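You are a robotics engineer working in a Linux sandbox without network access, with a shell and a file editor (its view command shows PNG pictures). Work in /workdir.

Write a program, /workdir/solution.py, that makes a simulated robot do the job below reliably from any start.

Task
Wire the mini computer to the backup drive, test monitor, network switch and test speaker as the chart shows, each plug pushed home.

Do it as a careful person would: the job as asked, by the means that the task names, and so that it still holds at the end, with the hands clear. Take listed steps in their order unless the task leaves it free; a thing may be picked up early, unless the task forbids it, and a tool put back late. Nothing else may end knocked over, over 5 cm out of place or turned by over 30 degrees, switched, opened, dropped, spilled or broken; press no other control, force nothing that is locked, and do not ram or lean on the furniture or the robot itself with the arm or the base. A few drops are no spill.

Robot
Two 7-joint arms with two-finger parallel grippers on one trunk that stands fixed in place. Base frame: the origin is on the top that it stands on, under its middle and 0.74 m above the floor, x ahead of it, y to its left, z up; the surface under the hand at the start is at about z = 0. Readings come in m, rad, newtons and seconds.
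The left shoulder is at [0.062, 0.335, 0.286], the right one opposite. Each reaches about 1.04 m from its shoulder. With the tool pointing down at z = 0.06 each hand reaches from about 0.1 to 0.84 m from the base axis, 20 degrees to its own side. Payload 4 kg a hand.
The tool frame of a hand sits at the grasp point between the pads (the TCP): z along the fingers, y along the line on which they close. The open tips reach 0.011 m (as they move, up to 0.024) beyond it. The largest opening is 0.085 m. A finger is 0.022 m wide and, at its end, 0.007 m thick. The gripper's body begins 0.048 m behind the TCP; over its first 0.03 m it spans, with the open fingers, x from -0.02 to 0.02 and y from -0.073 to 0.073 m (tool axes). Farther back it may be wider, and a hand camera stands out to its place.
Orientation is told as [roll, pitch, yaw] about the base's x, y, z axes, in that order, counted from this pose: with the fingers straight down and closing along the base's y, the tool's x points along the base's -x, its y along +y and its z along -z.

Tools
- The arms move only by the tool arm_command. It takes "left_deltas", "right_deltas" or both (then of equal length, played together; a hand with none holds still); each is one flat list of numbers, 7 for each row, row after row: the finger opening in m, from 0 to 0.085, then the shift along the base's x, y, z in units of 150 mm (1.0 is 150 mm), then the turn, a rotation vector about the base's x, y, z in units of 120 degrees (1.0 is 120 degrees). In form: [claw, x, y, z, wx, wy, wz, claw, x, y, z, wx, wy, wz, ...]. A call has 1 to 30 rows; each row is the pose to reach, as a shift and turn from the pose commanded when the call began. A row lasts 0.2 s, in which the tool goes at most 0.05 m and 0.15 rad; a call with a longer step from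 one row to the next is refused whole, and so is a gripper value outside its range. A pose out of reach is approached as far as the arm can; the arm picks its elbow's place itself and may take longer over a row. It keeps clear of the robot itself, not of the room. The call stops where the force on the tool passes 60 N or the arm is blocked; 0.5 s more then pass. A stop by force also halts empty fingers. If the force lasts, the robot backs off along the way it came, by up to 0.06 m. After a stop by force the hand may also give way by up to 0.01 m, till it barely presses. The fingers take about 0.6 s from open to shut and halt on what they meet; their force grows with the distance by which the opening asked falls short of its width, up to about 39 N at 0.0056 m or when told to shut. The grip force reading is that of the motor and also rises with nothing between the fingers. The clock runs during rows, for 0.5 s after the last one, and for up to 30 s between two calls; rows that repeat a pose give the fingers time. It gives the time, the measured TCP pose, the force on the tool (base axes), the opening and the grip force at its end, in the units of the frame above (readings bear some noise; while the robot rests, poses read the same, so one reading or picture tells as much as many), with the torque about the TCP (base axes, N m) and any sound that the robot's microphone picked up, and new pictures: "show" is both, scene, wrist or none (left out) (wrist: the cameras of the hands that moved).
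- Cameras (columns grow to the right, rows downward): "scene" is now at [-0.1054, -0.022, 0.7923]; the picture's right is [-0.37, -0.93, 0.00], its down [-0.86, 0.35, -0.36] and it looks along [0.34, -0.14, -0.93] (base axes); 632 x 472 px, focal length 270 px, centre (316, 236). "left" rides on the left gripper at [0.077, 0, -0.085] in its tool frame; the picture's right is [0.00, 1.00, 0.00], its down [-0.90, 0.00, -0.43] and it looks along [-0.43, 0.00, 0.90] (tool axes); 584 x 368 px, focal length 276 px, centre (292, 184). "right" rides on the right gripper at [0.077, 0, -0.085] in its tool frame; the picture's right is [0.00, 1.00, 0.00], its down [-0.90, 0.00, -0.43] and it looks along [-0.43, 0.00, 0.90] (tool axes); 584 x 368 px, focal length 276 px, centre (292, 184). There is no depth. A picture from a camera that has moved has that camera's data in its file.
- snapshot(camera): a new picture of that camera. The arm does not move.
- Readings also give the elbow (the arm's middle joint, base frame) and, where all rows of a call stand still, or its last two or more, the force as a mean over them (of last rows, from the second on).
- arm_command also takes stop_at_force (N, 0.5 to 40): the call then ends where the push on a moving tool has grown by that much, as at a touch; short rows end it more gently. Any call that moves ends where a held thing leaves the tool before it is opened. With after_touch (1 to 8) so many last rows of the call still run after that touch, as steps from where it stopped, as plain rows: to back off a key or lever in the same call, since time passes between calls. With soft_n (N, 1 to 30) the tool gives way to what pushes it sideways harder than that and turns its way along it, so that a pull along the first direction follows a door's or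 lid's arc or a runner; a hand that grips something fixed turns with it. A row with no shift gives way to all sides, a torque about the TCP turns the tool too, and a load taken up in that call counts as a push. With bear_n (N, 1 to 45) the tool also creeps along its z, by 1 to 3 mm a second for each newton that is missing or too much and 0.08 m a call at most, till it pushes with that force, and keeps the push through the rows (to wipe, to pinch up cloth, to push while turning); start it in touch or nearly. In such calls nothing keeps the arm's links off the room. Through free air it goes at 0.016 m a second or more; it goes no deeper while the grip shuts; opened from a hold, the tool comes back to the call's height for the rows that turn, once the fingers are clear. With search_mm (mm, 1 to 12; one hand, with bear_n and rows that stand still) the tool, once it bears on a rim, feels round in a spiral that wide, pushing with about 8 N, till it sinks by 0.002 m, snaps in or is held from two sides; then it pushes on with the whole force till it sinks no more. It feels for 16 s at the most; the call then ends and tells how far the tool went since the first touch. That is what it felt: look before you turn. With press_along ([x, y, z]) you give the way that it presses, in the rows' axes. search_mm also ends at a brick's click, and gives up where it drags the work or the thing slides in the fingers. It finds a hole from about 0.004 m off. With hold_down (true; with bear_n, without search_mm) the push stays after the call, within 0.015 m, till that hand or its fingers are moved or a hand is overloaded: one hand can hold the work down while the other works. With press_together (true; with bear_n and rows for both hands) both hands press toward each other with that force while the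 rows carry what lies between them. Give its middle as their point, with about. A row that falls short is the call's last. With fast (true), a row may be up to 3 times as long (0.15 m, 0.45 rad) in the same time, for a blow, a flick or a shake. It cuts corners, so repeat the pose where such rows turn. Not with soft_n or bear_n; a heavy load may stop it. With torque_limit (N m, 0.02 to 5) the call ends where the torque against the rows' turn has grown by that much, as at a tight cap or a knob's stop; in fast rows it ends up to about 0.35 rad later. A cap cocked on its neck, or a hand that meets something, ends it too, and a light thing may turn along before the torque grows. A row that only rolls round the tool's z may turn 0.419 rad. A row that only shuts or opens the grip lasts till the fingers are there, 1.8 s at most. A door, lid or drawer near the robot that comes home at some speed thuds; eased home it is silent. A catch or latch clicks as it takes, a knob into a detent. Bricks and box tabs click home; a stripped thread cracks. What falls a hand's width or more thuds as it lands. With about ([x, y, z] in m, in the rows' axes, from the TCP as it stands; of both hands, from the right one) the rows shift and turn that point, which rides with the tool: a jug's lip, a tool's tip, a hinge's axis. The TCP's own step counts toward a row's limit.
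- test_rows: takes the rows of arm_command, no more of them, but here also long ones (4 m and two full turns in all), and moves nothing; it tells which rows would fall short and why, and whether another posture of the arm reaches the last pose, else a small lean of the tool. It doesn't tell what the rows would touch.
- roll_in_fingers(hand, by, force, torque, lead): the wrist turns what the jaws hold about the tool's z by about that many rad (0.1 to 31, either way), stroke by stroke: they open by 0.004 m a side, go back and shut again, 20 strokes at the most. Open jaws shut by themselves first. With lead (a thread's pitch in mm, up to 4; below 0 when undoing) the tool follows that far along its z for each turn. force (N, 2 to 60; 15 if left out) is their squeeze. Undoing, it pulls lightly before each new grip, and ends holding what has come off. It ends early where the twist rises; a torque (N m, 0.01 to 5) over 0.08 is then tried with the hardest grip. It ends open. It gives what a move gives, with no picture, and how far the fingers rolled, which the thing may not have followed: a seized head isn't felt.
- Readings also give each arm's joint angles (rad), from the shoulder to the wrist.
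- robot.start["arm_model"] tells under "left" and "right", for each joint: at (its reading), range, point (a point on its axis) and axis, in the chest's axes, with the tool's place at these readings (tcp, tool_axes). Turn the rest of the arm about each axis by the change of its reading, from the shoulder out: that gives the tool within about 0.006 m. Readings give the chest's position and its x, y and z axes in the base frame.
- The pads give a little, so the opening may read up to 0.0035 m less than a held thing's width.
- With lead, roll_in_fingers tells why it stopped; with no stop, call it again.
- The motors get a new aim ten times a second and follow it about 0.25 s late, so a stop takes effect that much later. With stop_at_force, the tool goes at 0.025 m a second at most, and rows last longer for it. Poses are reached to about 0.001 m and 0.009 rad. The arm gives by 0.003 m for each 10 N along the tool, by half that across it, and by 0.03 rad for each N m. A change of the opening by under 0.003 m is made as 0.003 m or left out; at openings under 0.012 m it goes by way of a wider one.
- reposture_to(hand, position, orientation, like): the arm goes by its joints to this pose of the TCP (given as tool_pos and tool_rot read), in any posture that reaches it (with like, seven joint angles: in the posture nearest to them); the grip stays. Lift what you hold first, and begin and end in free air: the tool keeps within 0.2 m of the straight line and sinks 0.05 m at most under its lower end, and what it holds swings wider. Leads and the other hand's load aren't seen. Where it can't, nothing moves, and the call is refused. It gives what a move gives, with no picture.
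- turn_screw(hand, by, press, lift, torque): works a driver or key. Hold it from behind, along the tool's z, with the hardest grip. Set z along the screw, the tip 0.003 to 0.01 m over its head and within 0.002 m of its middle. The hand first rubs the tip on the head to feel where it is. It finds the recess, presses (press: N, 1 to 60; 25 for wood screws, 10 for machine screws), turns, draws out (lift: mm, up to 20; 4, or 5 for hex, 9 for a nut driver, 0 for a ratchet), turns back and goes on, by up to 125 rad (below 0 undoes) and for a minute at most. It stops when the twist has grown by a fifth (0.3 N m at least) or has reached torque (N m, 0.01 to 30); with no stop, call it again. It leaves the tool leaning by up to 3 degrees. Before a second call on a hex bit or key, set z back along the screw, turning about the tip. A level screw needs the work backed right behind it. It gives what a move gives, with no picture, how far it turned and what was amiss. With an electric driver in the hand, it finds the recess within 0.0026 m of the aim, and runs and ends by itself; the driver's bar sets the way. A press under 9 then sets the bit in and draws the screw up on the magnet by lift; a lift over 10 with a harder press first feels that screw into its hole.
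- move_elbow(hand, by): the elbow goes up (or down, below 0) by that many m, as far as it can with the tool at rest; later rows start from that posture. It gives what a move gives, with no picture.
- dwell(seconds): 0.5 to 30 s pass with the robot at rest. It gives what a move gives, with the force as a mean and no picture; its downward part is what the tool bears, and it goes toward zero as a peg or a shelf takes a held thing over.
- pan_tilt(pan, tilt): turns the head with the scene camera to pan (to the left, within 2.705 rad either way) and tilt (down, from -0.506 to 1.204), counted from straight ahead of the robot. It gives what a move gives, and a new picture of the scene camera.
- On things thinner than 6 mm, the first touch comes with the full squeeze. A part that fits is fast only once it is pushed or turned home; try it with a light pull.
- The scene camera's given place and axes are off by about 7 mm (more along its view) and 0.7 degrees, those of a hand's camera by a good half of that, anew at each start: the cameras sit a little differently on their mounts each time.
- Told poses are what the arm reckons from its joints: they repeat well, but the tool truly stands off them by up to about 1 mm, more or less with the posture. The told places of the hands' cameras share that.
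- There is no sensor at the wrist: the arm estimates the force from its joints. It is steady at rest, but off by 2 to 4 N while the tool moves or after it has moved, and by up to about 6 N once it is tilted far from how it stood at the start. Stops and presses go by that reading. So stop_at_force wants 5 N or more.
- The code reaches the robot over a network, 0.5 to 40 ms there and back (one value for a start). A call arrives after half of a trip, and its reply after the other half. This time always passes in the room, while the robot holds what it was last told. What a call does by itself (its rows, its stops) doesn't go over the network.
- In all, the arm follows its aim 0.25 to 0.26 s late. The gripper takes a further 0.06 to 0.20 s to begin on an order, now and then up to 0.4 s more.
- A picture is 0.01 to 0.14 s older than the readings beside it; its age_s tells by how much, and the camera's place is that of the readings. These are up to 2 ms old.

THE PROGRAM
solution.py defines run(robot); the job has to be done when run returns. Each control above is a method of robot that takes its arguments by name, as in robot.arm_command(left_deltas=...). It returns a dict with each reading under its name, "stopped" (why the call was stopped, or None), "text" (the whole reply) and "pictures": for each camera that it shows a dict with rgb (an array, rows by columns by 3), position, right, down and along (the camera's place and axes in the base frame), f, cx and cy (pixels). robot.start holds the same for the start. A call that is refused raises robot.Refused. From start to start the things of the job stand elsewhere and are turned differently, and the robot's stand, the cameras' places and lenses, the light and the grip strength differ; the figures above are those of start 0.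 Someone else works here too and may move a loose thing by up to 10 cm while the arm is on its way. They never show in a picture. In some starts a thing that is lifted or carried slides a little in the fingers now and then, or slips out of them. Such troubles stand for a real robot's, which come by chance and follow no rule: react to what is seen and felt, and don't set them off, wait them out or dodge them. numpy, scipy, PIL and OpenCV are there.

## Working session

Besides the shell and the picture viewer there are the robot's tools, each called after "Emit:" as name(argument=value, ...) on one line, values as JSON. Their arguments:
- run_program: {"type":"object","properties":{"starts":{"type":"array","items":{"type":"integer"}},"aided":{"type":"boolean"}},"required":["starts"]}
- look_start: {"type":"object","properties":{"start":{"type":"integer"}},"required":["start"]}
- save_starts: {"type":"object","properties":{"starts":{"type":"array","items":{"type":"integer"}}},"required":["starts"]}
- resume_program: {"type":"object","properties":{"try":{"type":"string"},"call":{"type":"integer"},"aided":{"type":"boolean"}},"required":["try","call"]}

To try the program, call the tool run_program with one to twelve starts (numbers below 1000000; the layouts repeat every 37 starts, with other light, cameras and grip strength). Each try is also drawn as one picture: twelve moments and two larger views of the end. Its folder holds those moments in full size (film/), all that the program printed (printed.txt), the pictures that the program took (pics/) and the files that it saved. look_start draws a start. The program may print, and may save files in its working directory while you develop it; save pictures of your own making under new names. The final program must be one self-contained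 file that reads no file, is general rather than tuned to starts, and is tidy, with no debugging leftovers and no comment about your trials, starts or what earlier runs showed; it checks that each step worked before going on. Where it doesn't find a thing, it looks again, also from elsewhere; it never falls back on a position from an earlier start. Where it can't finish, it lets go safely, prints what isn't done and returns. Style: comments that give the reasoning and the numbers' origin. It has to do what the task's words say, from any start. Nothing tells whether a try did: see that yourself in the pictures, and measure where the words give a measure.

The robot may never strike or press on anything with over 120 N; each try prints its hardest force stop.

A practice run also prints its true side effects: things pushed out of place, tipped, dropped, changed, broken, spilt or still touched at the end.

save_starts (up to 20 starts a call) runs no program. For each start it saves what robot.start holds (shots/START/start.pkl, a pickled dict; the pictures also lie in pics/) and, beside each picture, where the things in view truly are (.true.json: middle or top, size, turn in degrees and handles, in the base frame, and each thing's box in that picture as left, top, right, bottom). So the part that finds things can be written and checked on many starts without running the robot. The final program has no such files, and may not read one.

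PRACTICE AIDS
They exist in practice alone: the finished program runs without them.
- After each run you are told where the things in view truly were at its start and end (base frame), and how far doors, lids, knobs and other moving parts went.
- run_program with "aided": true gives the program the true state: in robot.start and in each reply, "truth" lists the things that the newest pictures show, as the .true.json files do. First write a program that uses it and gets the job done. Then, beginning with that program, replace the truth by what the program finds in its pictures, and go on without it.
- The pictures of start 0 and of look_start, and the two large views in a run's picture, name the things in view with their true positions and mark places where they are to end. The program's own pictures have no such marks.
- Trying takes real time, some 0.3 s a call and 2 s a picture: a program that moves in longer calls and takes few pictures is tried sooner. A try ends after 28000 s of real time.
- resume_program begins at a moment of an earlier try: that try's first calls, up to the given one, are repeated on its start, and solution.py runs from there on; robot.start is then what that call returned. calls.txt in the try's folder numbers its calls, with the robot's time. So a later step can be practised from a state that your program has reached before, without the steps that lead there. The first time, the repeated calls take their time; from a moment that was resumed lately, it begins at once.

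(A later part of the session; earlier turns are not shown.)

```bash
cd /workdir && cat build.py && cat src/10_geometry.py src/20_arm.py src/30_facts.py
```

```text
import sys,glob
parts=sys.argv[1:]
open('solution.py','w').write(''.join(open(p).read() for p in parts))
"""Wires the mini computer to the drive, the monitor, the switch and the speaker as the chart shows.

1. Each hand camera is calibrated on its own finger pads, as a socket forgives little over a millimetre.
2. The devices are found by the print on their fronts, and the chart is read.
3. A device stands loose, so it is first set against the rail behind it, which then takes the push.
4. The plugs are found by their colours. Those that lie in another lead's way are moved aside.
5. A plug is picked up, measured in the fingers, and pushed straight in till it is heard to snap home.
6. At the end every plug is looked at once more, and any that stands out is pushed again.

A step that does not work raises a Setback; the next try begins with a fresh look.
"""
import collections
import contextlib
import copy
import functools
import itertools
import operator

import cv2
import numpy as np
from scipy import ndimage, optimize, spatial
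from scipy.spatial.transform import Rotation

inv = np.linalg.inv
first = operator.itemgetter(0)


class Setback(Exception):
    """A step did not work; the caller looks again and tries anew."""


# ---------------------------------------------------------------- geometry
# Lengths are in m, angles in degrees, poses are 4 x 4 matrices. A plug's frame
# sits in the middle of its body's front, x along the tip and z up. A socket's
# frame is that of a plug pushed home in it. A device's frame lies on the table
# under the middle of its front, x into the device.

def pose(x=0.0, y=0.0, z=0.0, yaw=0.0, lean=0.0, roll=0.0):
    """Positive lean lifts the x axis, so that a hanging hand points ahead."""
    result = np.eye(4)
    result[:3, :3] = Rotation.from_euler("ZXY", [yaw, roll, -lean], degrees=True).as_matrix()
    result[:3, 3] = x, y, z
    return result


DOWN = np.diag([-1.0, 1.0, -1.0, 1.0])  # the tool's axes with the fingers straight down


def pitched(pivot, lean):
    return pivot @ pose(lean=lean) @ inv(pivot)


def place(frame, points):
    return np.asarray(points) @ frame[:3, :3].T + frame[:3, 3]


def heading(frame):
    return np.degrees(np.arctan2(frame[1, 0], frame[0, 0]))


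def pitch(frame):
    return np.degrees(np.arcsin(frame[2, 0]))


def distance(a, b):
    return np.linalg.norm(a[:3, 3] - b[:3, 3])


def turn_between(a, b):
    return Rotation.from_matrix(b[:3, :3] @ a[:3, :3].T).as_rotvec()


def at_height(frame, z):
    result = frame.copy()
    result[2, 3] = z
    return result


def through(stops, step, turn_step=0.13):
    """Poses on straight lines through the stops, at most step (m) and turn_step (rad) apart."""
    way = stops[:1]
    for a, b in zip(stops, stops[1:]):
        turn = turn_between(a, b)
        count = int(max(distance(a, b) / step, np.linalg.norm(turn) / turn_step)) + 1
        shares = np.arange(1, count + 1)[:, None] / count
        poses = np.tile(np.eye(4), (count, 1, 1))
        poses[:, :3, :3] = Rotation.from_rotvec(shares * turn).as_matrix() @ a[:3, :3]
        poses[:, :3, 3] = a[:3, 3] + shares * (b[:3, 3] - a[:3, 3])
        way += list(poses)
    return way


def box(xs, ys, zs):
    return np.array(list(itertools.product(xs, ys, zs)))


def minimize(cost, steps, tolerance):
    """The values near zero at which cost is least, and that cost; steps are the first ones tried."""
    simplex = np.r_[np.zeros((1, len(steps))), np.diag(steps)]
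    fit = optimize.minimize(cost, simplex[0], method="Nelder-Mead",
                            options={"initial_simplex": simplex, "xatol": tolerance, "fatol": 1e-3})
    return fit.x, fit.fun


# -------------------------------------------------------------------- arms
# Link lengths, shoulder and joint ranges as robot.start["arm_model"] gives them.
UPPER_ARM, FOREARM, WRIST_TO_TCP = 0.421, 0.3143, 0.3095
SHOULDER = np.array([0.06, 0.33, 0.286])
JOINT_RANGE = np.array([3.05, 2.2, 3.05, np.inf, 3.05, 2.04, 3.05])
WRIST_REACH = 0.248, 0.725     # from the shoulder: elbow folded, elbow straight
SWIVELS = np.radians(np.arange(-70, 71, 5))
MIRROR = {"left": 1, "right": -1}
OPEN = 0.085
FINGERTIP = 0.024              # how far the nearly shut fingers reach beyond the TCP


def spare_reach(side, tools):
    """How far the wrist is inside the shell that it can reach, for a tool pose or an array of them."""
    wrists = tools[..., :3, 3] - WRIST_TO_TCP * tools[..., :3, 2]
    reach = np.linalg.norm(wrists - SHOULDER * [1, MIRROR[side], 1], axis=-1)
    return np.minimum(reach - WRIST_REACH[0], WRIST_REACH[1] - reach)


def arm_points(side, tool):
    """The shoulder, the elbow at each swivel round the line from there to the wrist, and the wrist."""
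    shoulder = SHOULDER * [1, MIRROR[side], 1]
    wrist = tool[:3, 3] - WRIST_TO_TCP * tool[:3, 2]
    reach = np.linalg.norm(wrist - shoulder)
    axis = (wrist - shoulder) / reach
    sideways = np.array([-axis[1], axis[0], 0]) / np.hypot(*axis[:2])
    outward = np.outer(np.cos(SWIVELS), np.cross(axis, sideways)) + np.outer(np.sin(SWIVELS), sideways)
    along = min((UPPER_ARM ** 2 - FOREARM ** 2 + reach ** 2) / (2 * reach), UPPER_ARM)
    return shoulder, shoulder + along * axis + np.sqrt(UPPER_ARM ** 2 - along ** 2) * outward, wrist


def postures(side, tool):
    """Joint angles that reach a tool pose, and a cost for each set of them.

    There are four sets for each swivel: shoulder and wrist each bent this way or that.
    """
    mirror = MIRROR[side]
    shoulder, elbow, wrist = arm_points(side, tool)
    upper, fore = (elbow - shoulder) / UPPER_ARM, (wrist - elbow) / FOREARM
    hinge = np.cross(upper, fore)
    hinge /= np.linalg.norm(hinge, axis=1)[:, None]

    def link(direction):
        return Rotation.from_matrix(np.stack([np.cross(hinge, direction), hinge, direction], axis=2))

    def both_ways(angles):
        return angles, angles * [1, -1, 1] - np.pi * np.sign(angles) * [1, 0, 1]

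    flange = Rotation.from_matrix(tool[:3, :3] * [-1, -1, 1])
    shoulders = both_ways(link(upper).as_euler("ZYZ"))
    wrists = both_ways((link(fore).inv() * flange).as_euler("ZYZ"))
    bend = np.arccos((upper * fore).sum(1))
    joints = np.vstack([np.c_[s, bend, w] for s in shoulders for w in wrists])
    joints *= [-mirror, 1, mirror, 1, mirror, 1, mirror]
    margin = (JOINT_RANGE - np.abs(joints)).min(1)
    # Best is an upright elbow, an untwisted arm, and room to every limit.
    cost = np.tile(4 * SWIVELS ** 2, 4) + 0.05 * (joints[:, 2] ** 2 + joints[:, 4] ** 2)
    cost += 20 * np.clip(0.45 - margin, 0, None) ** 2 + 2 * np.exp(-spare_reach(side, tool) / 0.012)
    # A wall may stand close by on the left: the elbow keeps to its shoulder's line or the hand's.
    by_wall = np.tile(elbow[:, 1] > max(SHOULDER[1] + 0.03, tool[1, 3] + 0.05), 4)
    allowed = (margin > 0.1) & ~by_wall
    return joints[allowed], cost[allowed]


def route(hand, stops):
    """The cost of going straight from stop to stop, and the posture to begin in.

    The last joint cannot turn through the back of its range, so the first
    posture decides whether the rest of the way can be gone.
    """
    way = through(stops, 0.05, 0.25)
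    if spare_reach(hand.side, np.array(way)).min() < 0:
        return np.inf, hand.joints
    later, total = postures(hand.side, way[-1])
    for tool in way[-2::-1]:
        joints, cost = postures(hand.side, tool)
        jump = np.abs(joints[:, None] - later[None]).max(2)
        cost += (total + np.where(jump < 0.8, 2 * jump ** 2, np.inf)).min(1, initial=np.inf)
        later, total = joints[cost < np.inf], cost[cost < np.inf]
    total = total / len(way) + 0.03 * np.abs(later - hand.joints).max(1)
    # Bending the wrist the other way would swing the hand too wide.
    return min(((cost, joints) for cost, joints in zip(total, later) if joints[5] > 0),
               key=first, default=(np.inf, hand.joints))


def hull(opening):
    """Points on the outside of a hand, in its tool frame."""
    half = opening / 2
    sections = [  # from z, to z, least x, most x, half width
        (FINGERTIP, -0.01, -0.011, 0.011, half + 0.009),
        (-0.01, -0.02, -0.0135, 0.0135, half + 0.02),
        (-0.02, -0.078, -0.02, 0.02, 0.06 + half / 3),
        (-0.081, -0.3, -0.056, 0.056, 0.056),       # the base and the wrist, as felt against an edge
        (-0.07, -0.11, 0.05, 0.1, 0.045)]           # the camera
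    return np.array([point for z0, z1, x0, x1, y in sections for point in itertools.product(
        (x0, x1), np.linspace(-y, y, 5), np.linspace(z0, z1, int((z0 - z1) / 0.012) + 2))])


class Hand:
    """One arm, with its readings and the pose that it was last told."""

    def __init__(self, robot, side):
        self.robot, self.side = robot, side
        self.mount = None    # the camera in the tool frame, once it has been measured
        self._read(robot.start)
        self.told, self.told_opening = self.at, OPEN

    def _read(self, reply):
        self.reply = reply
        self.at = np.eye(4)
        self.at[:3, :3] = Rotation.from_euler("xyz", reply[self.side + "_tool_rot"]).as_matrix() @ DOWN[:3, :3]
        self.at[:3, 3] = reply[self.side + "_tool_pos"]
        self.force = np.array(reply[self.side + "_ft_force"])
        self.opening = reply[self.side + "_opening"]
        self.joints = np.array(reply[self.side + "_joint angles"])

    def _rows(self, way):
        return {self.side + "_deltas": [float(value) for tool in way for value in (
            self.told_opening, *(tool[:3, 3] - self.told[:3, 3]) / 0.15,
            *turn_between(self.told, tool) / np.radians(120))]}

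    def move(self, *stops, opening=None, step=0.04, rest=0, look=False, **guard):
        """Goes straight through the stops and rests for some rows; tells whether it arrived."""
        if opening is not None:
            self.told_opening = min(opening, OPEN)
        stops = [self.told, *stops]
        way = through(stops, step)[1:] + stops[-1:] * rest
        for done in range(0, len(way), 30):
            part = way[done:done + 30]
            show = {"show": "wrist"} if look and done + 30 >= len(way) else {}
            self._read(self.robot.arm_command(**self._rows(part), **show, **guard))
            if self.reply["stopped"] or "out of reach" in self.reply["text"]:
                self.told = self.at    # the robot, too, goes on from where it got
                return False
            self.told = part[-1]
        return True

    def go(self, *stops, **options):
        if not self.move(*stops, **options):
            raise Setback(f"the {self.side} arm was stopped on its way")

    def reposture(self, tool, joints):
        """Goes to a pose in free air, in the posture nearest to these joint angles."""
        ahead = pose(0.45, 0.2 * MIRROR[self.side], 0.35) @ DOWN      # a way round the arm's own base
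        for stops in ([tool], [ahead, tool]):
            with contextlib.suppress(self.robot.Refused):
                for stop in stops:
                    angles = Rotation.from_matrix((stop @ DOWN)[:3, :3]).as_euler("xyz")
                    self._read(self.robot.reposture_to(hand=self.side, position=stop[:3, 3].tolist(),
                                                       orientation=angles.tolist(), like=joints.tolist()))
                    self.told = self.at if self.reply["stopped"] else stop
                return
        self.go(tool)       # in the present posture, then


# ------------------------------------------------------ the things of the job
# Sizes as measured in close pictures of the hand cameras.
# A lead is stiff and keeps the shape of a U, whose bottom lies a depth behind the bodies' fronts.
# Its tint is the mix of red, green and blue that sets it off from grey.
Lead = collections.namedtuple("Lead", "width height tip tip_width tip_height depth tint")
LEADS = {"white": Lead(0.017, 0.011, 0.009, 0.012, 0.0045, 0.1, (0.6, 0.6, 0.6)),
         "red": Lead(0.021, 0.012, 0.009, 0.014, 0.0045, 0.14, (1, -0.5, -0.5)),
         "yellow": Lead(0.014, 0.013, 0.013, 0.0117, 0.008, 0.1, (0.5, 0.5, -1)),
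         "green": Lead(0.011, 0.011, 0.014, 0.0035, 0.0035, 0.14, (-0.5, 1, -0.5))}
BODY = 0.030            # length of every plug's body
CABLE = 0.004           # thickness of every cable
SOCKET_HEIGHT, LABEL_HEIGHT, NAME_HEIGHT = 0.036, 0.052, 0.011

# A socket: its lead, its place to the left of the front's middle, its label's type size.
Socket = collections.namedtuple("Socket", "lead left type_size")
# A device: the name on its front with its type size, +1 for light print and -1 for dark,
# its sockets by label, and its solid parts as (front, back, width, top).
Device = collections.namedtuple("Device", "name type_size ink sockets boxes")
DEVICES = {
    "computer": Device("MINI COMPUTER", 0.0107, -1, {
        "USB 1": Socket("white", 0.094, 0.0091), "USB 2": Socket("white", 0.062, 0.0091),
        "VIDEO": Socket("red", 0.022, 0.0086), "OUT": Socket("green", -0.018, 0.0108),
        "MIC": Socket("green", -0.050, 0.0108), "LAN": Socket("yellow", -0.088, 0.0108)},
        [(0, 0.12, 0.232, 0.064)]),
    "drive": Device("BACKUP DRIVE", 0.0077, 1, {"USB": Socket("white", 0, 0.0108)},
                    [(0, 0.12, 0.072, 0.11)]),
    "monitor": Device("TEST MONITOR", 0.0108, 1, {"VIDEO": Socket("red", 0, 0.0086)},
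                      [(0, 0.12, 0.164, 0.062), (0.07, 0.12, 0.2, 0.202)]),
    "switch": Device("NETWORK SWITCH", 0.0093, 1, {
        str(n + 1): Socket("yellow", 0.048 - 0.032 * n, 0.0108) for n in range(4)},
        [(0, 0.12, 0.132, 0.062)]),
    "speaker": Device("TEST SPEAKER", 0.0102, 1, {"IN": Socket("green", 0, 0.0108)},
                      [(0, 0.12, 0.092, 0.15)])}


class End(collections.namedtuple("End", "device label")):
    """A socket that is to take one end of a lead."""

    @property
    def colour(self):
        return DEVICES[self.device].sockets[self.label].lead
```

```bash
cd /workdir && cat src/60_bench.py src/70_grip.py src/80_find.py
```

```text
# ----------------------------------------------------- moving about the bench
SAFE_HEIGHT = 0.27   # the monitor is 0.2 high, and a change of posture may sink by 0.05
CARRY_HEIGHT = 0.075  # at this height the fingertips, or a carried plug, pass over plugs that are in their sockets
TOUCH = 14           # N: low moves stop at this, well above the 6 N by which the reading may err
SOFT_TOUCH = 8       # N: for moves that may be repeated, should that error end them early
# With a wall to its left, the left arm waits high enough for the right one to work under it.
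PARKED = {"left": pose(0.48, 0.28, 0.62, lean=45) @ pose(yaw=35) @ DOWN,
          "right": pose(0.12, -0.85, 0.42, yaw=-45) @ DOWN}


@functools.lru_cache(None)
def robot_around(side):
    """Points along the middle of what a working hand must keep off: the bases, the head's post, the parked arm."""
    other = "right" if side == "left" else "left"
    shoulder, elbows, wrist = arm_points(other, PARKED[other])
    lines = [((x, y, 0), (x, y, top)) for x, y, top in ((0.06, 0.33, 0.29), (0.06, -0.33, 0.29), (-0.02, 0, 0.8))]
    lines += itertools.pairwise([shoulder, elbows[len(elbows) // 2], wrist, PARKED[other][:3, 3]])
    return spatial.KDTree(np.concatenate([np.linspace(a, b, 30) for a, b in lines]))


def way_down(hand, tool):
    """From safe height, nearer to the arm's own side where it reaches well, down to a pose."""
    top = at_height(tool, max(SAFE_HEIGHT, tool[2, 3]))
    top[:2, 3] += 0.3 * ([0.32, 0.15 * MIRROR[hand.side]] - top[:2, 3])
    return [top, at_height(tool, max(0.16, tool[2, 3])), tool]


def cheapest(options, cost):
    """The (cost, option) with the least sum of its own penalty and cost(option); infinite if none will do."""
    best = np.inf, None
    for penalty, option in sorted(options, key=first):
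        if penalty >= best[0]:
            break
        total = penalty + cost(option)
        if total < best[0]:
            best = total, option
    return best


class Bench:
    """The two hands, of which one works while the other stands aside, and the devices found."""

    def __init__(self, robot):
        self.robot = robot
        self.hands = [Hand(robot, side) for side in MIRROR]
        self.devices = {}       # their poses by name
        self.seated = set()     # the ends whose plugs are in their sockets
        self.home = set()       # those of them that are pushed home
        self.parked = set()

    def socket(self, end):
        return self.devices[end.device] @ pose(0, DEVICES[end.device].sockets[end.label].left, SOCKET_HEIGHT)

    def solids(self):
        """What stands in a hand's way, as a frame on the table with front, back, width and top."""
        for name, frame in self.devices.items():
            for solid in DEVICES[name].boxes:
                yield frame, *solid
        for end in self.home:
            yield at_height(self.socket(end), 0), -BODY - 0.012, 0, LEADS[end.colour].width, SOCKET_HEIGHT + 0.007

    def in_solid(self, points, margin):
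        for frame, front, back, width, top in self.solids():
            x, y, z = place(inv(frame), points).T
            if np.any((x > front - margin) & (x < back) & (np.abs(y) < width / 2 + margin) & (z < top + margin)):
                return True
        return False

    def collides(self, hand, stops, opening):
        outside = hull(opening)
        points = np.concatenate([place(tool, outside) for tool in through(stops, 0.03, 0.2)])
        if self.in_solid(points, 0.001):
            return True
        gaps, _ = robot_around(hand.side).query(points, distance_upper_bound=0.065)     # its parts' radius is 0.05
        return gaps.min() < np.inf

    def can_stand(self, hand, tool, opening):
        return spare_reach(hand.side, tool) > 0 and not self.collides(hand, [tool], opening)

    def cost(self, hand, stops, opening, in_touch=()):
        """How awkward it is to come down to the first stop and go on through the others."""
        stops = way_down(hand, stops[0]) + stops[1:]
        cost = route(hand, stops + list(in_touch))[0]
        if cost == np.inf or self.collides(hand, stops, opening):
            return np.inf
        return cost + 0.2 * (hand in self.parked)

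    def rise(self, hand):
        """Lifts a hand above the devices: only there may its arm swing into another posture.

        A cable that has caught on a finger would tip its device over with some 10 N. It drops
        off once the hand, kept low, has gone back and to the side on which the cable goes on.
        """
        if hand.told[2, 3] > SAFE_HEIGHT - 0.02:
            return
        if hand.told[2, 3] < CARRY_HEIGHT and abs(hand.told[2, 1]) > 0.1:     # rolled, it has a finger under the plug
            hand.move(hand.told @ pose(z=-0.03), stop_at_force=TOUCH)
        low = at_height(hand.told, max(hand.told[2, 3], CARRY_HEIGHT))
        guard = {"stop_at_force": SOFT_TOUCH} if low[2, 3] < 0.1 else {}
        for back, outward in ((0, 0), (0.07, 0.08), (0.07, -0.08)):
            aside = pose(-back, outward * MIRROR[hand.side]) @ low
            top, above, _ = way_down(hand, aside)
            if not hand.move(low, aside, above, top, **guard) and not hand.reply["stopped"]:
                hand.move(top, **guard)     # at the end of its reach, the arm can rise only on a slant
            if hand.told[2, 3] > SAFE_HEIGHT - 0.02:
                return
            hand.move(low, stop_at_force=TOUCH)
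        raise Setback(f"the {hand.side} arm cannot rise")

    def park(self, hand):
        if hand not in self.parked:
            self.rise(hand)
            hand.reposture(PARKED[hand.side], route(hand, [PARKED[hand.side]])[1])
            self.parked.add(hand)

    def bring(self, hand, stops, opening):
        """Brings an empty hand to the first stop, in a posture that suits the others too, and looks."""
        for other in self.hands:
            if other is not hand:
                self.park(other)
        self.parked.discard(hand)
        self.rise(hand)
        down = way_down(hand, stops[0])
        hand.reposture(down[0], route(hand, down + stops[1:])[1])
        hand.go(down[1], opening=opening)
        hand.go(down[2], rest=2, look=True, stop_at_force=TOUCH)
        return View(hand)

    def look_at(self, target, lean, depth):
        """A view with the target in its middle, that far from an open hand's camera."""
        middle = pose(*CAMERA_PLACE + depth * CAMERA_AXIS)
        options = [((less / 12) ** 2 + (roll / 20) ** 2,
                    (hand, [target @ pose(lean=lean - less, roll=roll) @ DOWN @ inv(middle)], OPEN))
                   for hand in self.hands for less in (0, 10, 20, 30) for roll in (0, -15, 15, -30, 30)]
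        _, best = cheapest(options, lambda option: self.cost(*option))
        if best is None:
            raise Setback("no hand can look there")
        return self.bring(*best)

    def calibrate(self, hand):
        """Measures the camera's mount, with the hand leant back so that only the table is behind its pads."""
        views = []
        for x, y in itertools.product((0.24, 0.21, 0.27), (0.06, 0.10, 0.14)):
            tool = pose(x, y * MIRROR[hand.side], 0.09, lean=-25) @ DOWN
            if views:
                hand.go(tool, rest=2, look=True)
            views.append(View(hand) if views else self.bring(hand, [tool], OPEN))
            hand.mount = fit_mount(views) if len(views) > 1 else None
            if hand.mount is not None:
                return
        raise Setback(f"the {hand.side} camera does not show the pads clearly")


# ----------------------------------------------------------- ways to hold a plug
TOW_HEIGHT = 0.02       # a towed cable stays low, so that its plug slides out from under what hangs over it
HOVER = 0.06            # from this far above its grip a hand sees a plug clear of its fingers
APPROACH = 0.015        # from this far before the socket, it shows between the fingers
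ON_CABLE = 0.055        # this far behind a body's front, the pads have the bare cable between them


def on_socket(frame):
    """Whether a plug's pose is at the height of the sockets rather than on the table."""
    return frame[2, 3] > SOCKET_HEIGHT / 2


class Grip(collections.namedtuple("Grip", "hand colour lean back clearance gap")):
    """The pads' middle is back from the body's front; the fingertips keep a clearance to the table
    and come down a gap away from the body."""

    @property
    def tool(self):
        """The tool's pose in the plug's frame."""
        lean = np.radians(self.lean)
        # The fingertips are 22 mm wide, with corners rounded by 4 mm.
        below_axis = LEADS[self.colour].height / 2 - self.clearance - 0.007 * abs(np.sin(lean))
        return pose(-self.back, lean=self.lean) @ DOWN @ pose(z=below_axis / np.cos(lean) - FINGERTIP)

    @property
    def opening(self):
        return LEADS[self.colour].width + 2 * self.gap

    def crowding(self, plug, covered):
        """How many cables' worth of the covered table points (1 mm apart) lie in the fingers' way."""
        x, y, _ = place(inv(plug), covered).T
        swept = (np.abs(x + self.back) < 0.013) & (np.abs(y) < self.opening / 2 + 0.009)
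        # High fingertips pass over cables that lie on the table, but not over hanging ones or over plugs.
        return swept.sum() / 50 * (0.3 if self.clearance > 0.004 else 1) + 2 * np.any(covered[swept, 2] > CABLE)


def grips(hand, colour, start, target, by_cable):
    """The grips worth trying on a way, each with a penalty for how far it is from the best one."""
    if by_cable:
        choices = range(-40, 41, 10), (ON_CABLE,), (0.001,)
    elif on_socket(start) or on_socket(target):
        # The pads stay behind the body's front, and reach as far below its axis as they can.
        choices = range(-10, 31, 5), (0.020, 0.025, 0.015), (-0.003 if on_socket(start) else 0.001,)
    else:
        choices = range(-40, 41, 10), (0.015, 0.024, 0.006), (0.001, 0.0052)
    for lean, back, clearance, gap in itertools.product(*choices, (0.007, 0.0035)):
        penalty = ((lean - 7) / 22) ** 2 + 0.3 * (back != choices[1][0]) + 0.5 * (clearance > 0.001)
        yield penalty + 0.3 * (gap < 0.007), Grip(hand, colour, lean, back, clearance, gap)


class Leg(collections.namedtuple("Leg", "grip start target detour")):
    """A plug's way from one pose to another in one grip; the detour keeps it off the devices."""

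    @property
    def way(self):
        """The plug's stops: it leaves backwards, as it may touch a device, and enters a socket straight."""
        last = [self.target]
        if on_socket(self.target):
            if on_socket(self.start):
                return [self.start, self.target]
            last.insert(0, self.target @ pose(-LEADS[self.grip.colour].tip - APPROACH))
        height = CARRY_HEIGHT if self.grip.back < BODY else TOW_HEIGHT
        high = [at_height(pose(-0.012) @ self.start, height), at_height(last[0], height)]
        if self.detour:
            high[1:1] = [pose(-self.detour) @ frame for frame in high]
        return [self.start, *high, *last]


def tool_stops(legs):
    """The tool's stops from above the plug to the end of the last leg."""
    hover = legs[0].start @ pose(z=HOVER) @ legs[0].grip.tool
    return [hover] + [frame @ leg.grip.tool for leg in legs for frame in leg.way]


# ------------------------------------------------------------ finding things
FOUND_FRONT = 0.45      # a front matches by 0.6 or more, other print by 0.3 at most
FOUND_PLUG = 0.55       # a plug in full sight matches by 0.65 or more, a bend of cable by 0.4
TABLE, TABLE_REACH = pose(0.25, -0.08), 600     # the square (mm) of table that is mapped


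class Lookout(Bench):
    """Keeps track of the devices, the loose plugs and the cables."""

    def __init__(self, robot):
        super().__init__(robot)
        self.ends = []
        self.loose = {colour: [] for colour in LEADS}
        self.cover = {colour: np.zeros((2 * TABLE_REACH + 1,) * 2, bool) for colour in LEADS}   # where leads lie

    def hide_seated(self, view):
        for end in self.seated:
            view.hide(place(self.socket(end), np.r_[body_corners(end.colour), root_corners()]))

    def without_leads(self, view):
        """The view with seated plugs and coloured cables left out, to match a front in."""
        shares = colour_maps(view)
        coloured = np.maximum.reduce([shares["red"], shares["yellow"], shares["green"]]) > 0.4
        view = copy.copy(view)
        view.free = view.free * ~ndimage.binary_dilation(coloured, iterations=2)
        self.hide_seated(view)
        return view

    def hide_devices(self, view):
        """Leaves the devices and their plugs out of a view, to find loose plugs in."""
        for name, frame in self.devices.items():
            for front, back, width, top in DEVICES[name].boxes:
                view.hide(place(frame, box((front - 0.002, back + 0.1), (-width / 2 - 0.004, width / 2 + 0.004),
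                                           (0, top + 0.003))))
        self.hide_seated(view)

    def find_devices(self, names):
        """Looks along the row until these fronts are found; later rounds look from elsewhere."""
        rounds = [(0.37, 20, 0.26, (0.22, 0.0, -0.2, -0.42)), (0.33, 10, 0.3, (-0.5, -0.3, -0.1, 0.1, 0.3)),
                  (0.42, 25, 0.3, (0.35, 0.15, -0.05, -0.25, -0.45))]
        matches = dict.fromkeys(names, 0)
        for x, lean, depth, ys in rounds:
            for y in ys:
                unsure = [name for name in names if matches[name] < 0.6]
                if not unsure:
                    return
                with contextlib.suppress(Setback):
                    view = self.without_leads(self.look_at(pose(x, y, 0.03), lean, depth))
                    for name in unsure:
                        frame, match, share = search_front(view, name, pose(x, y), 0.08, 0.2, 18)
                        if match > FOUND_FRONT and share > 0.5 and match * share > matches[name]:
                            self.devices[name], matches[name] = frame, match * share
            if all(matches.values()):
                return
        raise Setback("not found: " + ", ".join(name for name in names if not matches[name]))

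    def survey(self, name):
        """Measures a device's pose from close by; looks for it anew if it is gone from there."""
        for lean in (20, 10, 25):
            view = self.look_at(self.devices[name] @ pose(-0.01, 0, 0.03), lean, 0.22)
            frame, match, share = search_front(self.without_leads(view), name, self.devices[name], 0.015, 0.02, 9)
            if match > FOUND_FRONT and share > 0.25:
                self.devices[name] = frame
                return view
            self.find_devices([name])
        raise Setback(f"the {name}'s front cannot be made out")

    def read_chart(self):
        """Reads the chart behind the computer. The leads' kinds leave three things open:
        which USB socket, which audio socket and which port of the switch."""
        for left, depth in itertools.product((-0.045, 0.06, -0.15, 0.17, -0.26), (0.36, 0.44)):
            view = self.look_at(pose(*self.devices["computer"][:2, 3] + [0.25, left], 0.17), 35, depth)
            usb, audio, port = (read_choice(view, "USB ", "12"), read_choice(view, "", ("OUT", "MIC")),
                                read_choice(view, "SWITCH: ", "1234"))
            if usb and audio and port:
                self.ends = [End("computer", "USB " + usb), End("drive", "USB"),
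                             End("computer", "VIDEO"), End("monitor", "VIDEO"),
                             End("computer", "LAN"), End("switch", port),
                             End("computer", audio), End("speaker", "IN")]
                return
        raise Setback("the chart cannot be read")

    def gap(self, view, end):
        """How far a plug stands out of its socket, or infinity if there is none in it."""
        share = colour_maps(view)[end.colour]
        gaps = np.arange(-0.002, LEADS[end.colour].tip, 0.00025)
        matches = [plug_match(view, share, end.colour, self.socket(end) @ pose(-gap)) for gap in gaps]
        # Before a dark front a colour spreads by a pixel and a half; white fades into a light one.
        seeming = -0.0005 if end.colour == "white" else 0.0013 * (DEVICES[end.device].ink > 0)
        return gaps[np.argmax(matches)] + seeming if max(matches) > 0.3 else np.inf

    def on_table(self, frame):
        """Whether a place lies before the row of devices, rather than on the next table."""
        ys = [device[1, 3] for device in self.devices.values()]
        return min(ys) - 0.18 < frame[1, 3] < max(ys) + 0.2

    def missing(self, colour):
        return 2 - sum(end.colour == colour for end in self.seated)

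    def scan(self, target, lean=-15, least=FOUND_PLUG):
        """Looks down on a place and notes the loose plugs and the cables round it."""
        view = self.look_at(at_height(target, 0), lean, 0.27)
        self.hide_devices(view)
        shares = colour_maps(view)
        sight = table_map(view, view.free, TABLE, 0.004, TABLE_REACH) > 0.9
        for colour, share in shares.items():
            self.cover[colour][sight] = table_map(view, share, TABLE, 0.004, TABLE_REACH)[sight] > 0.6
            found = [frame for frame, match in find_plugs(view, share, colour, target, 170)
                     if match > least and self.on_table(frame)]
            unseen = [frame for frame in self.loose[colour]
                      if all(distance(frame, new) > 0.025 for new in found) and distance(frame, target) > 0.1]
            self.loose[colour] = (found + unseen)[:self.missing(colour)]

    def covered(self, colours):
        """The table points, 1 mm apart, on which these leads lie."""
        rows, columns = np.nonzero(np.any([self.cover[colour] & (colour in colours) for colour in LEADS], axis=0))
        return np.c_[columns - TABLE_REACH, rows - TABLE_REACH, 0 * rows] / 1000 + TABLE[:3, 3]

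    def sweep(self, colours):
        """Looks all over the table, from several sides, until the loose plugs of these colours are known."""
        ys = [device[1, 3] for device in self.devices.values()]
        rounds = [(0.29, -15, FOUND_PLUG), (0.33, 10, FOUND_PLUG), (0.18, -25, FOUND_PLUG), (0.28, -5, 0.42)]
        for number, (x, lean, least) in enumerate(rounds):
            for y in np.linspace(min(ys) + 0.03, max(ys) - 0.03, 4 + number % 2)[::1 if number % 2 == 0 else -1]:
                if all(len(self.loose[colour]) == self.missing(colour) for colour in colours):
                    return
                with contextlib.suppress(Setback):
                    self.scan(pose(x, y), lean, least)
        if any(len(self.loose[colour]) < self.missing(colour) for colour in colours):
            raise Setback("a plug is nowhere to be seen")

    def plug_for(self, end):
        """Of a lead's loose plugs, the left one goes to the left socket."""
        ends = sorted((other for other in self.ends if other.colour == end.colour and other not in self.seated),
                      key=lambda other: self.socket(other)[1, 3])
        return sorted(self.loose[end.colour], key=lambda frame: frame[1, 3])[ends.index(end)]

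    def locate(self, end):
        """The plug for an end, freshly seen from straight above."""
        for _ in range(3):
            self.sweep([end.colour])
            expected = self.plug_for(end)
            self.scan(pose(*(expected @ pose(-BODY / 2))[:2, 3]))
            self.sweep([end.colour])
            if distance(self.plug_for(end), expected) < 0.04:
                break
        return self.plug_for(end)
```

```bash
cd /workdir && cat src/82_plan.py
```

```text
# ------------------------------------------------------------------ planning
class Loop:
    """The U that a lead makes between two poses of its plugs, seen from above."""

    def __init__(self, colour, near, far):
        back = pose(-LEADS[colour].depth)
        self.corners = np.array([near, near @ back, far @ back, far])[:, :2, 3]
        self.cable = np.concatenate([np.linspace(a, b, 30) for a, b in itertools.pairwise(self.corners)])
        self.hangs = on_socket(near)

    def hinders(self, plug):
        """How much it is in the way to another plug, from 0 to 1."""
        points = place(plug, box((0.005, -BODY / 2, -BODY - 0.005), [0], [0]))[:, :2]
        gaps = spatial.distance.cdist(points, self.cable).min(1)
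        if self.hangs:      # then it also traps what lies within it
            gaps[beyond_outline(self.corners, points) < 0] /= 2
        return np.interp(gaps.min(), [0.018, 0.036], [1, 0])     # the open fingers reach 0.027 to each side


def cables_by(plug, covered, reach=0.016):
    """How many cables' worth of covered points lie this close to a body's axis: they may pass under it and tilt it.

    The plug's metal tip is left out, as it passes for white.
    """
    x, y, _ = place(inv(plug), covered).T
    return np.sum((x > -BODY - 0.006) & (x < -0.003) & (np.abs(y) < reach)) / 60


def crosses(start, target, covered):
    """How surely, from 0 to 1, shut fingers meet a cable among the covered points on a straight way."""
    way = np.linspace(start[:2, 3], target[:2, 3], 15)
    return min(np.sum(spatial.distance.cdist(covered[:, :2], way).min(1) < 0.015) / 100, 1)


def footprint(colour, plug):
    """Points 3 mm apart on the top of a plug, with its tip."""
    lead = LEADS[colour]
    across = np.linspace(-lead.width / 2, lead.width / 2, 6)
    return place(plug, box(np.arange(-BODY, lead.tip, 0.003), across, [lead.height / 2]))


class Planner(Lookout):
    """Chooses the next plug, and the hand, the grips and the way for it."""

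    def __init__(self, robot):
        super().__init__(robot)
        self.failed = collections.defaultdict(list)     # for each end, the plans that came to nothing
        self.left_at = collections.defaultdict(list)    # and the spots where its plug was left for the next try
        self.known = {}         # what has been worked out for the plan in the making

    def other_end(self, end):
        return next(other for other in self.ends if other.colour == end.colour and other != end)

    def where(self, end):
        """The pose of an end's plug; its socket stands in for one that has been lost from sight."""
        if end in self.seated or len(self.loose[end.colour]) < self.missing(end.colour):
            return self.socket(end)
        return self.plug_for(end)

    def lead_with(self, end, plug):
        """An end's lead as it would lie with its plug there."""
        return Loop(end.colour, plug, self.where(self.other_end(end)))

    def in_way(self, end):
        """The ends of other leads whose loose plugs would come under this end's cable or leave
        the fingers no room, or whose cable lies across its plug; the nearest comes first."""
        if end in self.seated:
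            return []
        plug, loop = self.where(end), self.lead_with(end, self.socket(end))
        narrow = Grip(None, end.colour, 0, 0.02, 0.001, 0.0035)
        others = [other for other in self.ends if other.colour != end.colour and other not in self.seated]
        return sorted((other for other in others if loop.hinders(self.where(other)) > 0.4
                       or narrow.crowding(plug, footprint(other.colour, self.where(other))) > 0
                       or cables_by(plug, self.covered([other.colour]), 0.003) > 0.25),
                      key=lambda other: distance(self.where(other), plug))

    def next_end(self, waiting):
        """The leads are finished in their order. But while something is in the way of the next end, the
        yellow lead may go into the computer, which makes room on the crowded table before it.

        The green one may not: it would hang right beside the red plug, which is easily dragged under it.
        """
        early = [end for end in waiting if end == ("computer", "LAN")]
        return next((end for end in waiting[:1] + early if not self.in_way(end)), waiting[0])

    def hanging(self, end):
        """The table points under the other leads that are plugged in."""
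        return self.covered({other.colour for other in self.seated} - {end.colour})

    def trapped(self, end, plug):
        """Whether a lead that is plugged in hangs over a plug, over its cable a body's length
        behind it, or so close along its side that it would come between the fingers.

        Lifted from there, the plug would wind that cable round itself or a finger. A crossing counts 0.5 or
        more, a glint half of that, a cable alongside 2. In case of a mistake, this is heeded for five tries only.
        """
        hanging, half = self.hanging(end), LEADS[end.colour].width / 2
        above = sum(cables_by(part, hanging, half) for part in (plug, plug @ pose(-BODY)))
        caught = above > 0.4 or cables_by(plug, hanging, half + 0.007) > 1
        return caught and not on_socket(plug) and len(self.failed[end]) + len(self.left_at[end]) < 5

    def around(self, colour, plug):
        """The covered table points round a loose plug, without those of the plug itself and its root."""
        own = self.covered([colour])
        aside = np.abs(place(inv(plug), own)[:, 1]) > LEADS[colour].width / 2 + 0.002
        plugs = [footprint(kind, other) for kind in LEADS for other in self.loose[kind] if other is not plug]
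        points = np.concatenate([own[aside], self.covered(set(LEADS) - {colour}), *plugs])
        return points[np.linalg.norm(points - plug[:3, 3], axis=1) < 0.09]

    def fits(self, grip, plug):
        """Whether a hand can stand at a plug's pose at all: a quick test before whole ways are tried."""
        key = grip.hand, grip.lean, grip.back, plug.tobytes()
            self.known[key] = self.can_stand(grip.hand, plug @ grip.tool, LEADS[grip.colour].width)

    def way_cost(self, legs):
        for leg in legs:
            aloft = through([frame for frame in leg.way if frame[2, 3] == CARRY_HEIGHT], 0.01)
            if aloft and self.in_solid([place(frame, [LEADS[leg.grip.colour].tip, 0, 0]) for frame in aloft], 0.005):
                return np.inf
        return self.cost(legs[0].grip.hand, tool_stops(legs), legs[0].grip.opening)

    def best_leg(self, end, hand, start, targets, covered=np.empty((0, 3)), onward=(), by_cable=False):
        """The cheapest leg to one of the (penalty, target), with its cost and that of the legs that follow."""
        options = []
        for penalty, grip in grips(hand, end.colour, start, targets[0][1], by_cable):
            if not self.fits(grip, start):
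                continue
            # What has failed counts against a grip, so that the next try differs.
            penalty += 4 * grip.crowding(start, covered) + sum(
                (legs[0].grip.back == grip.back) + 0.5 * (legs[0].grip.gap == grip.gap)
                + 0.5 * (legs[0].grip.lean == grip.lean) for legs in self.failed[end] if not on_socket(targets[0][1]))
            options += [(penalty + extra + 10 * detour, Leg(grip, start, target, detour))
                        for extra, target in targets for detour in (0, 0.04) if self.fits(grip, target)]
        costs = {}

        def cost(leg):
            key = leg.grip.lean, leg.grip.back, id(leg.target), leg.detour    # the rest hardly changes the reach
            if key not in costs:
                costs[key] = self.way_cost([leg, *onward])
            return costs[key]

        return cheapest(options, cost)

    def spots(self, end, plug):
        """Places to set a plug down on that do not stretch its lead, with a penalty for each."""
        colour, socket = end.colour, self.socket(end)
        anchor = self.socket(self.other_end(end))
        # A lead is about 0.1 m longer than its sockets are apart; half of that may be used.
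        span, tied = distance(anchor, socket), self.other_end(end) in self.seated
        cables = self.covered(set(LEADS) - {colour})
        plugs = [other for kind in LEADS for other in self.loose[kind] if other is not plug]
        for x, y, yaw in itertools.product(np.arange(-0.2, -0.049, 0.025), np.arange(-0.18, 0.181, 0.02),
                                           (0, -30, 30, -60, 60)):
            spot = pose(*socket[:2, 3] + [x, y], LEADS[colour].height / 2, yaw=yaw)
            stretch = tied * (distance(spot @ pose(-BODY), anchor @ pose(-BODY)) - span)
            if (self.on_table(spot) and stretch < 0.05
                    and not self.in_solid(place(spot, [[0.015, 0, 0], [-BODY, 0, 0]]), 0.012)):
                # Other plugs may yet be dragged by some centimetres.
                near = sum(np.interp(distance(spot, other), [0.03, 0.045, 0.08], [5, 1, 0]) for other in plugs)
                tried = sum(distance(spot, legs[0].target) < 0.03 for legs in self.failed[end])
                spring = 40 * max(-stretch - 0.015, 0) + (yaw / 60) ** 2 * (1 + tied)    # a bent lead pushes back
                yield (5 * (distance(spot, plug) + distance(spot, socket)) + spring
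                       + 3 * cables_by(spot, cables) + 2 * near + 2 * tried), spot

    def shift(self, end, plug):
        """The cost and the leg that leave a plug clear of the other leads, now and as they are plugged in."""
        others = [other for other in self.ends if other.colour != end.colour]
        loops = [self.lead_with(other, self.socket(other)) for other in others if other.device == "computer"]
        loops += [Loop(other.colour, self.socket(other), self.socket(self.other_end(other)))
                  for other in others if other.device == "computer"]
        victims = [self.where(other) for other in others if other not in self.seated]
        spots = []
        for penalty, spot in self.spots(end, plug):
            own = self.lead_with(end, spot)
            trouble = sum(loop.hinders(spot) for loop in loops) + sum(map(own.hinders, victims))
            trouble += sum(distance(spot, old) < 0.02 for old in [plug, *self.left_at[end]])    # no use there
            spots.append((penalty + 4 * trouble, spot))
        spots, covered = sorted(spots, key=first), self.around(end.colour, plug)
        by_body = (self.best_leg(end, hand, plug, spots[:12], covered) for hand in self.hands if spots)
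        by_cable = () if on_socket(plug) else self.tows(end, plug, spots)
        for ways in (by_cable, by_body) if self.trapped(end, plug) else (by_body, by_cable):
            cost, leg = min(ways, key=first, default=(np.inf, None))
            if leg:
                break
        return cost, leg

    def tows(self, end, plug, spots):
        """The (cost, leg) that draw a plug by its cable to one of the spots well behind it.

        The cable is followed from the plug in steps of 12 mm, and held as if the plug were right ahead.
        The fingers must not cross a hanging cable on their way, as they would hook it.
        """
        pulls = [(penalty, pose(*(spot - plug)[:2, 3])) for penalty, spot in spots if (inv(plug) @ spot)[0, 3] < -0.05]
        points, hanging, frame = self.covered([end.colour]), self.hanging(end), plug @ pose(-BODY - 0.012)
        for step in range(12):
            x, y, _ = place(inv(frame), points).T
            onward = (np.abs(np.hypot(x, y) - 0.012) < 0.003) & (x < -0.007)
            if not (pulls and onward.any()):
                return
            x, y = x[onward].mean(), y[onward].mean()
            frame = frame @ pose(x, y, yaw=np.degrees(np.arctan2(-y, -x)))
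            start = frame @ pose(yaw=180 * (frame[0, 0] < 0)) @ pose(ON_CABLE)
            targets = sorted(((penalty + 0.3 * step + 6 * crosses(frame, pull @ frame, hanging), pull @ start)
                              for penalty, pull in pulls[:40]), key=first)
            for hand in self.hands:
                yield self.best_leg(end, hand, start, targets[:8], self.around(end.colour, start), by_cable=True)

    def staged(self, end, plug, spot, sockets, covered):
        """The (cost, legs) that set a plug down at a spot and grip it anew, or leave it there for the other hand."""
        # Once let go, a plug springs back from a turn, and some way from a shift too. So leaving it
        # helps only a body's length from where it lies, and from where it has been left in vain.
        may_stay = abs(heading(inv(plug) @ spot)) < 25 and all(
            distance(spot, old) > BODY for old in [plug, *self.left_at[end]])
        for hand, other in itertools.permutations(self.hands):
            onward_cost, onward = self.best_leg(end, hand, spot, sockets)
            if onward is None:
                continue
            cost, leg = self.best_leg(end, hand, plug, [(0, spot)], covered, [onward])
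            sprung = pose(y=-0.03 * MIRROR[hand.side]) @ spot
            if leg is not None:
                yield 1 + cost + onward_cost / 2, [leg, onward]
            elif may_stay and self.best_leg(end, hand, sprung, sockets)[1]:
                cost, leg = self.best_leg(end, other, plug, [(0, spot)], covered)
                yield 3 + cost + onward_cost, [leg]

    def plan(self, end, plug):
        """The legs that take a plug to its socket, or at least to a better place.

        One leg does where the plug lies flat and an arm can push it home in the grip that it picks it up with.
        """
        self.known.clear()
        # The audio plug is round, so the hand may roll about it; at 58 degrees it passes beside the tall speaker.
        rolls = (0, -15, 15, -30, 30, 40, 58) if end.colour == "green" else (0,)
        sockets = [(abs(roll) / 18, self.socket(end) @ pose(roll=roll)) for roll in rolls]
        if on_socket(plug):
            ways = [self.best_leg(end, hand, socket @ inv(self.socket(end)) @ plug, [(penalty, socket)])
                    for hand in self.hands for penalty, socket in sockets]
            return best_of([(cost, [leg]) for cost, leg in ways])
        if self.trapped(end, plug) and (leg := self.shift(end, plug)[1]):
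            return [leg]
        covered = self.around(end.colour, plug)
        doubt = 2 * len(self.failed[end]) + 3 * cables_by(plug, self.covered(set(LEADS) - {end.colour}))
        ways = [self.best_leg(end, hand, plug, sockets, covered) for hand in self.hands]
        plans = [(cost + doubt, [leg]) for cost, leg in ways]
        for penalty, spot in sorted(self.spots(end, plug), key=first)[:200]:
            if penalty + 2 > min(map(first, plans)) or len(plans) > 14:
                break
            plans += [(penalty + cost, legs) for cost, legs in self.staged(end, plug, spot, sockets, covered)]
        if min(map(first, plans)) > 9:      # the fingers have little room there
            cost, leg = self.shift(end, plug)
            plans.append((cost + 5, [leg]))
        return best_of(plans)


def best_of(plans):
    """The legs of the cheapest of these (cost, legs)."""
    cost, legs = min(plans, key=first)
    if cost == np.inf:
        raise Setback("no arm can take the plug there")
    return legs
```

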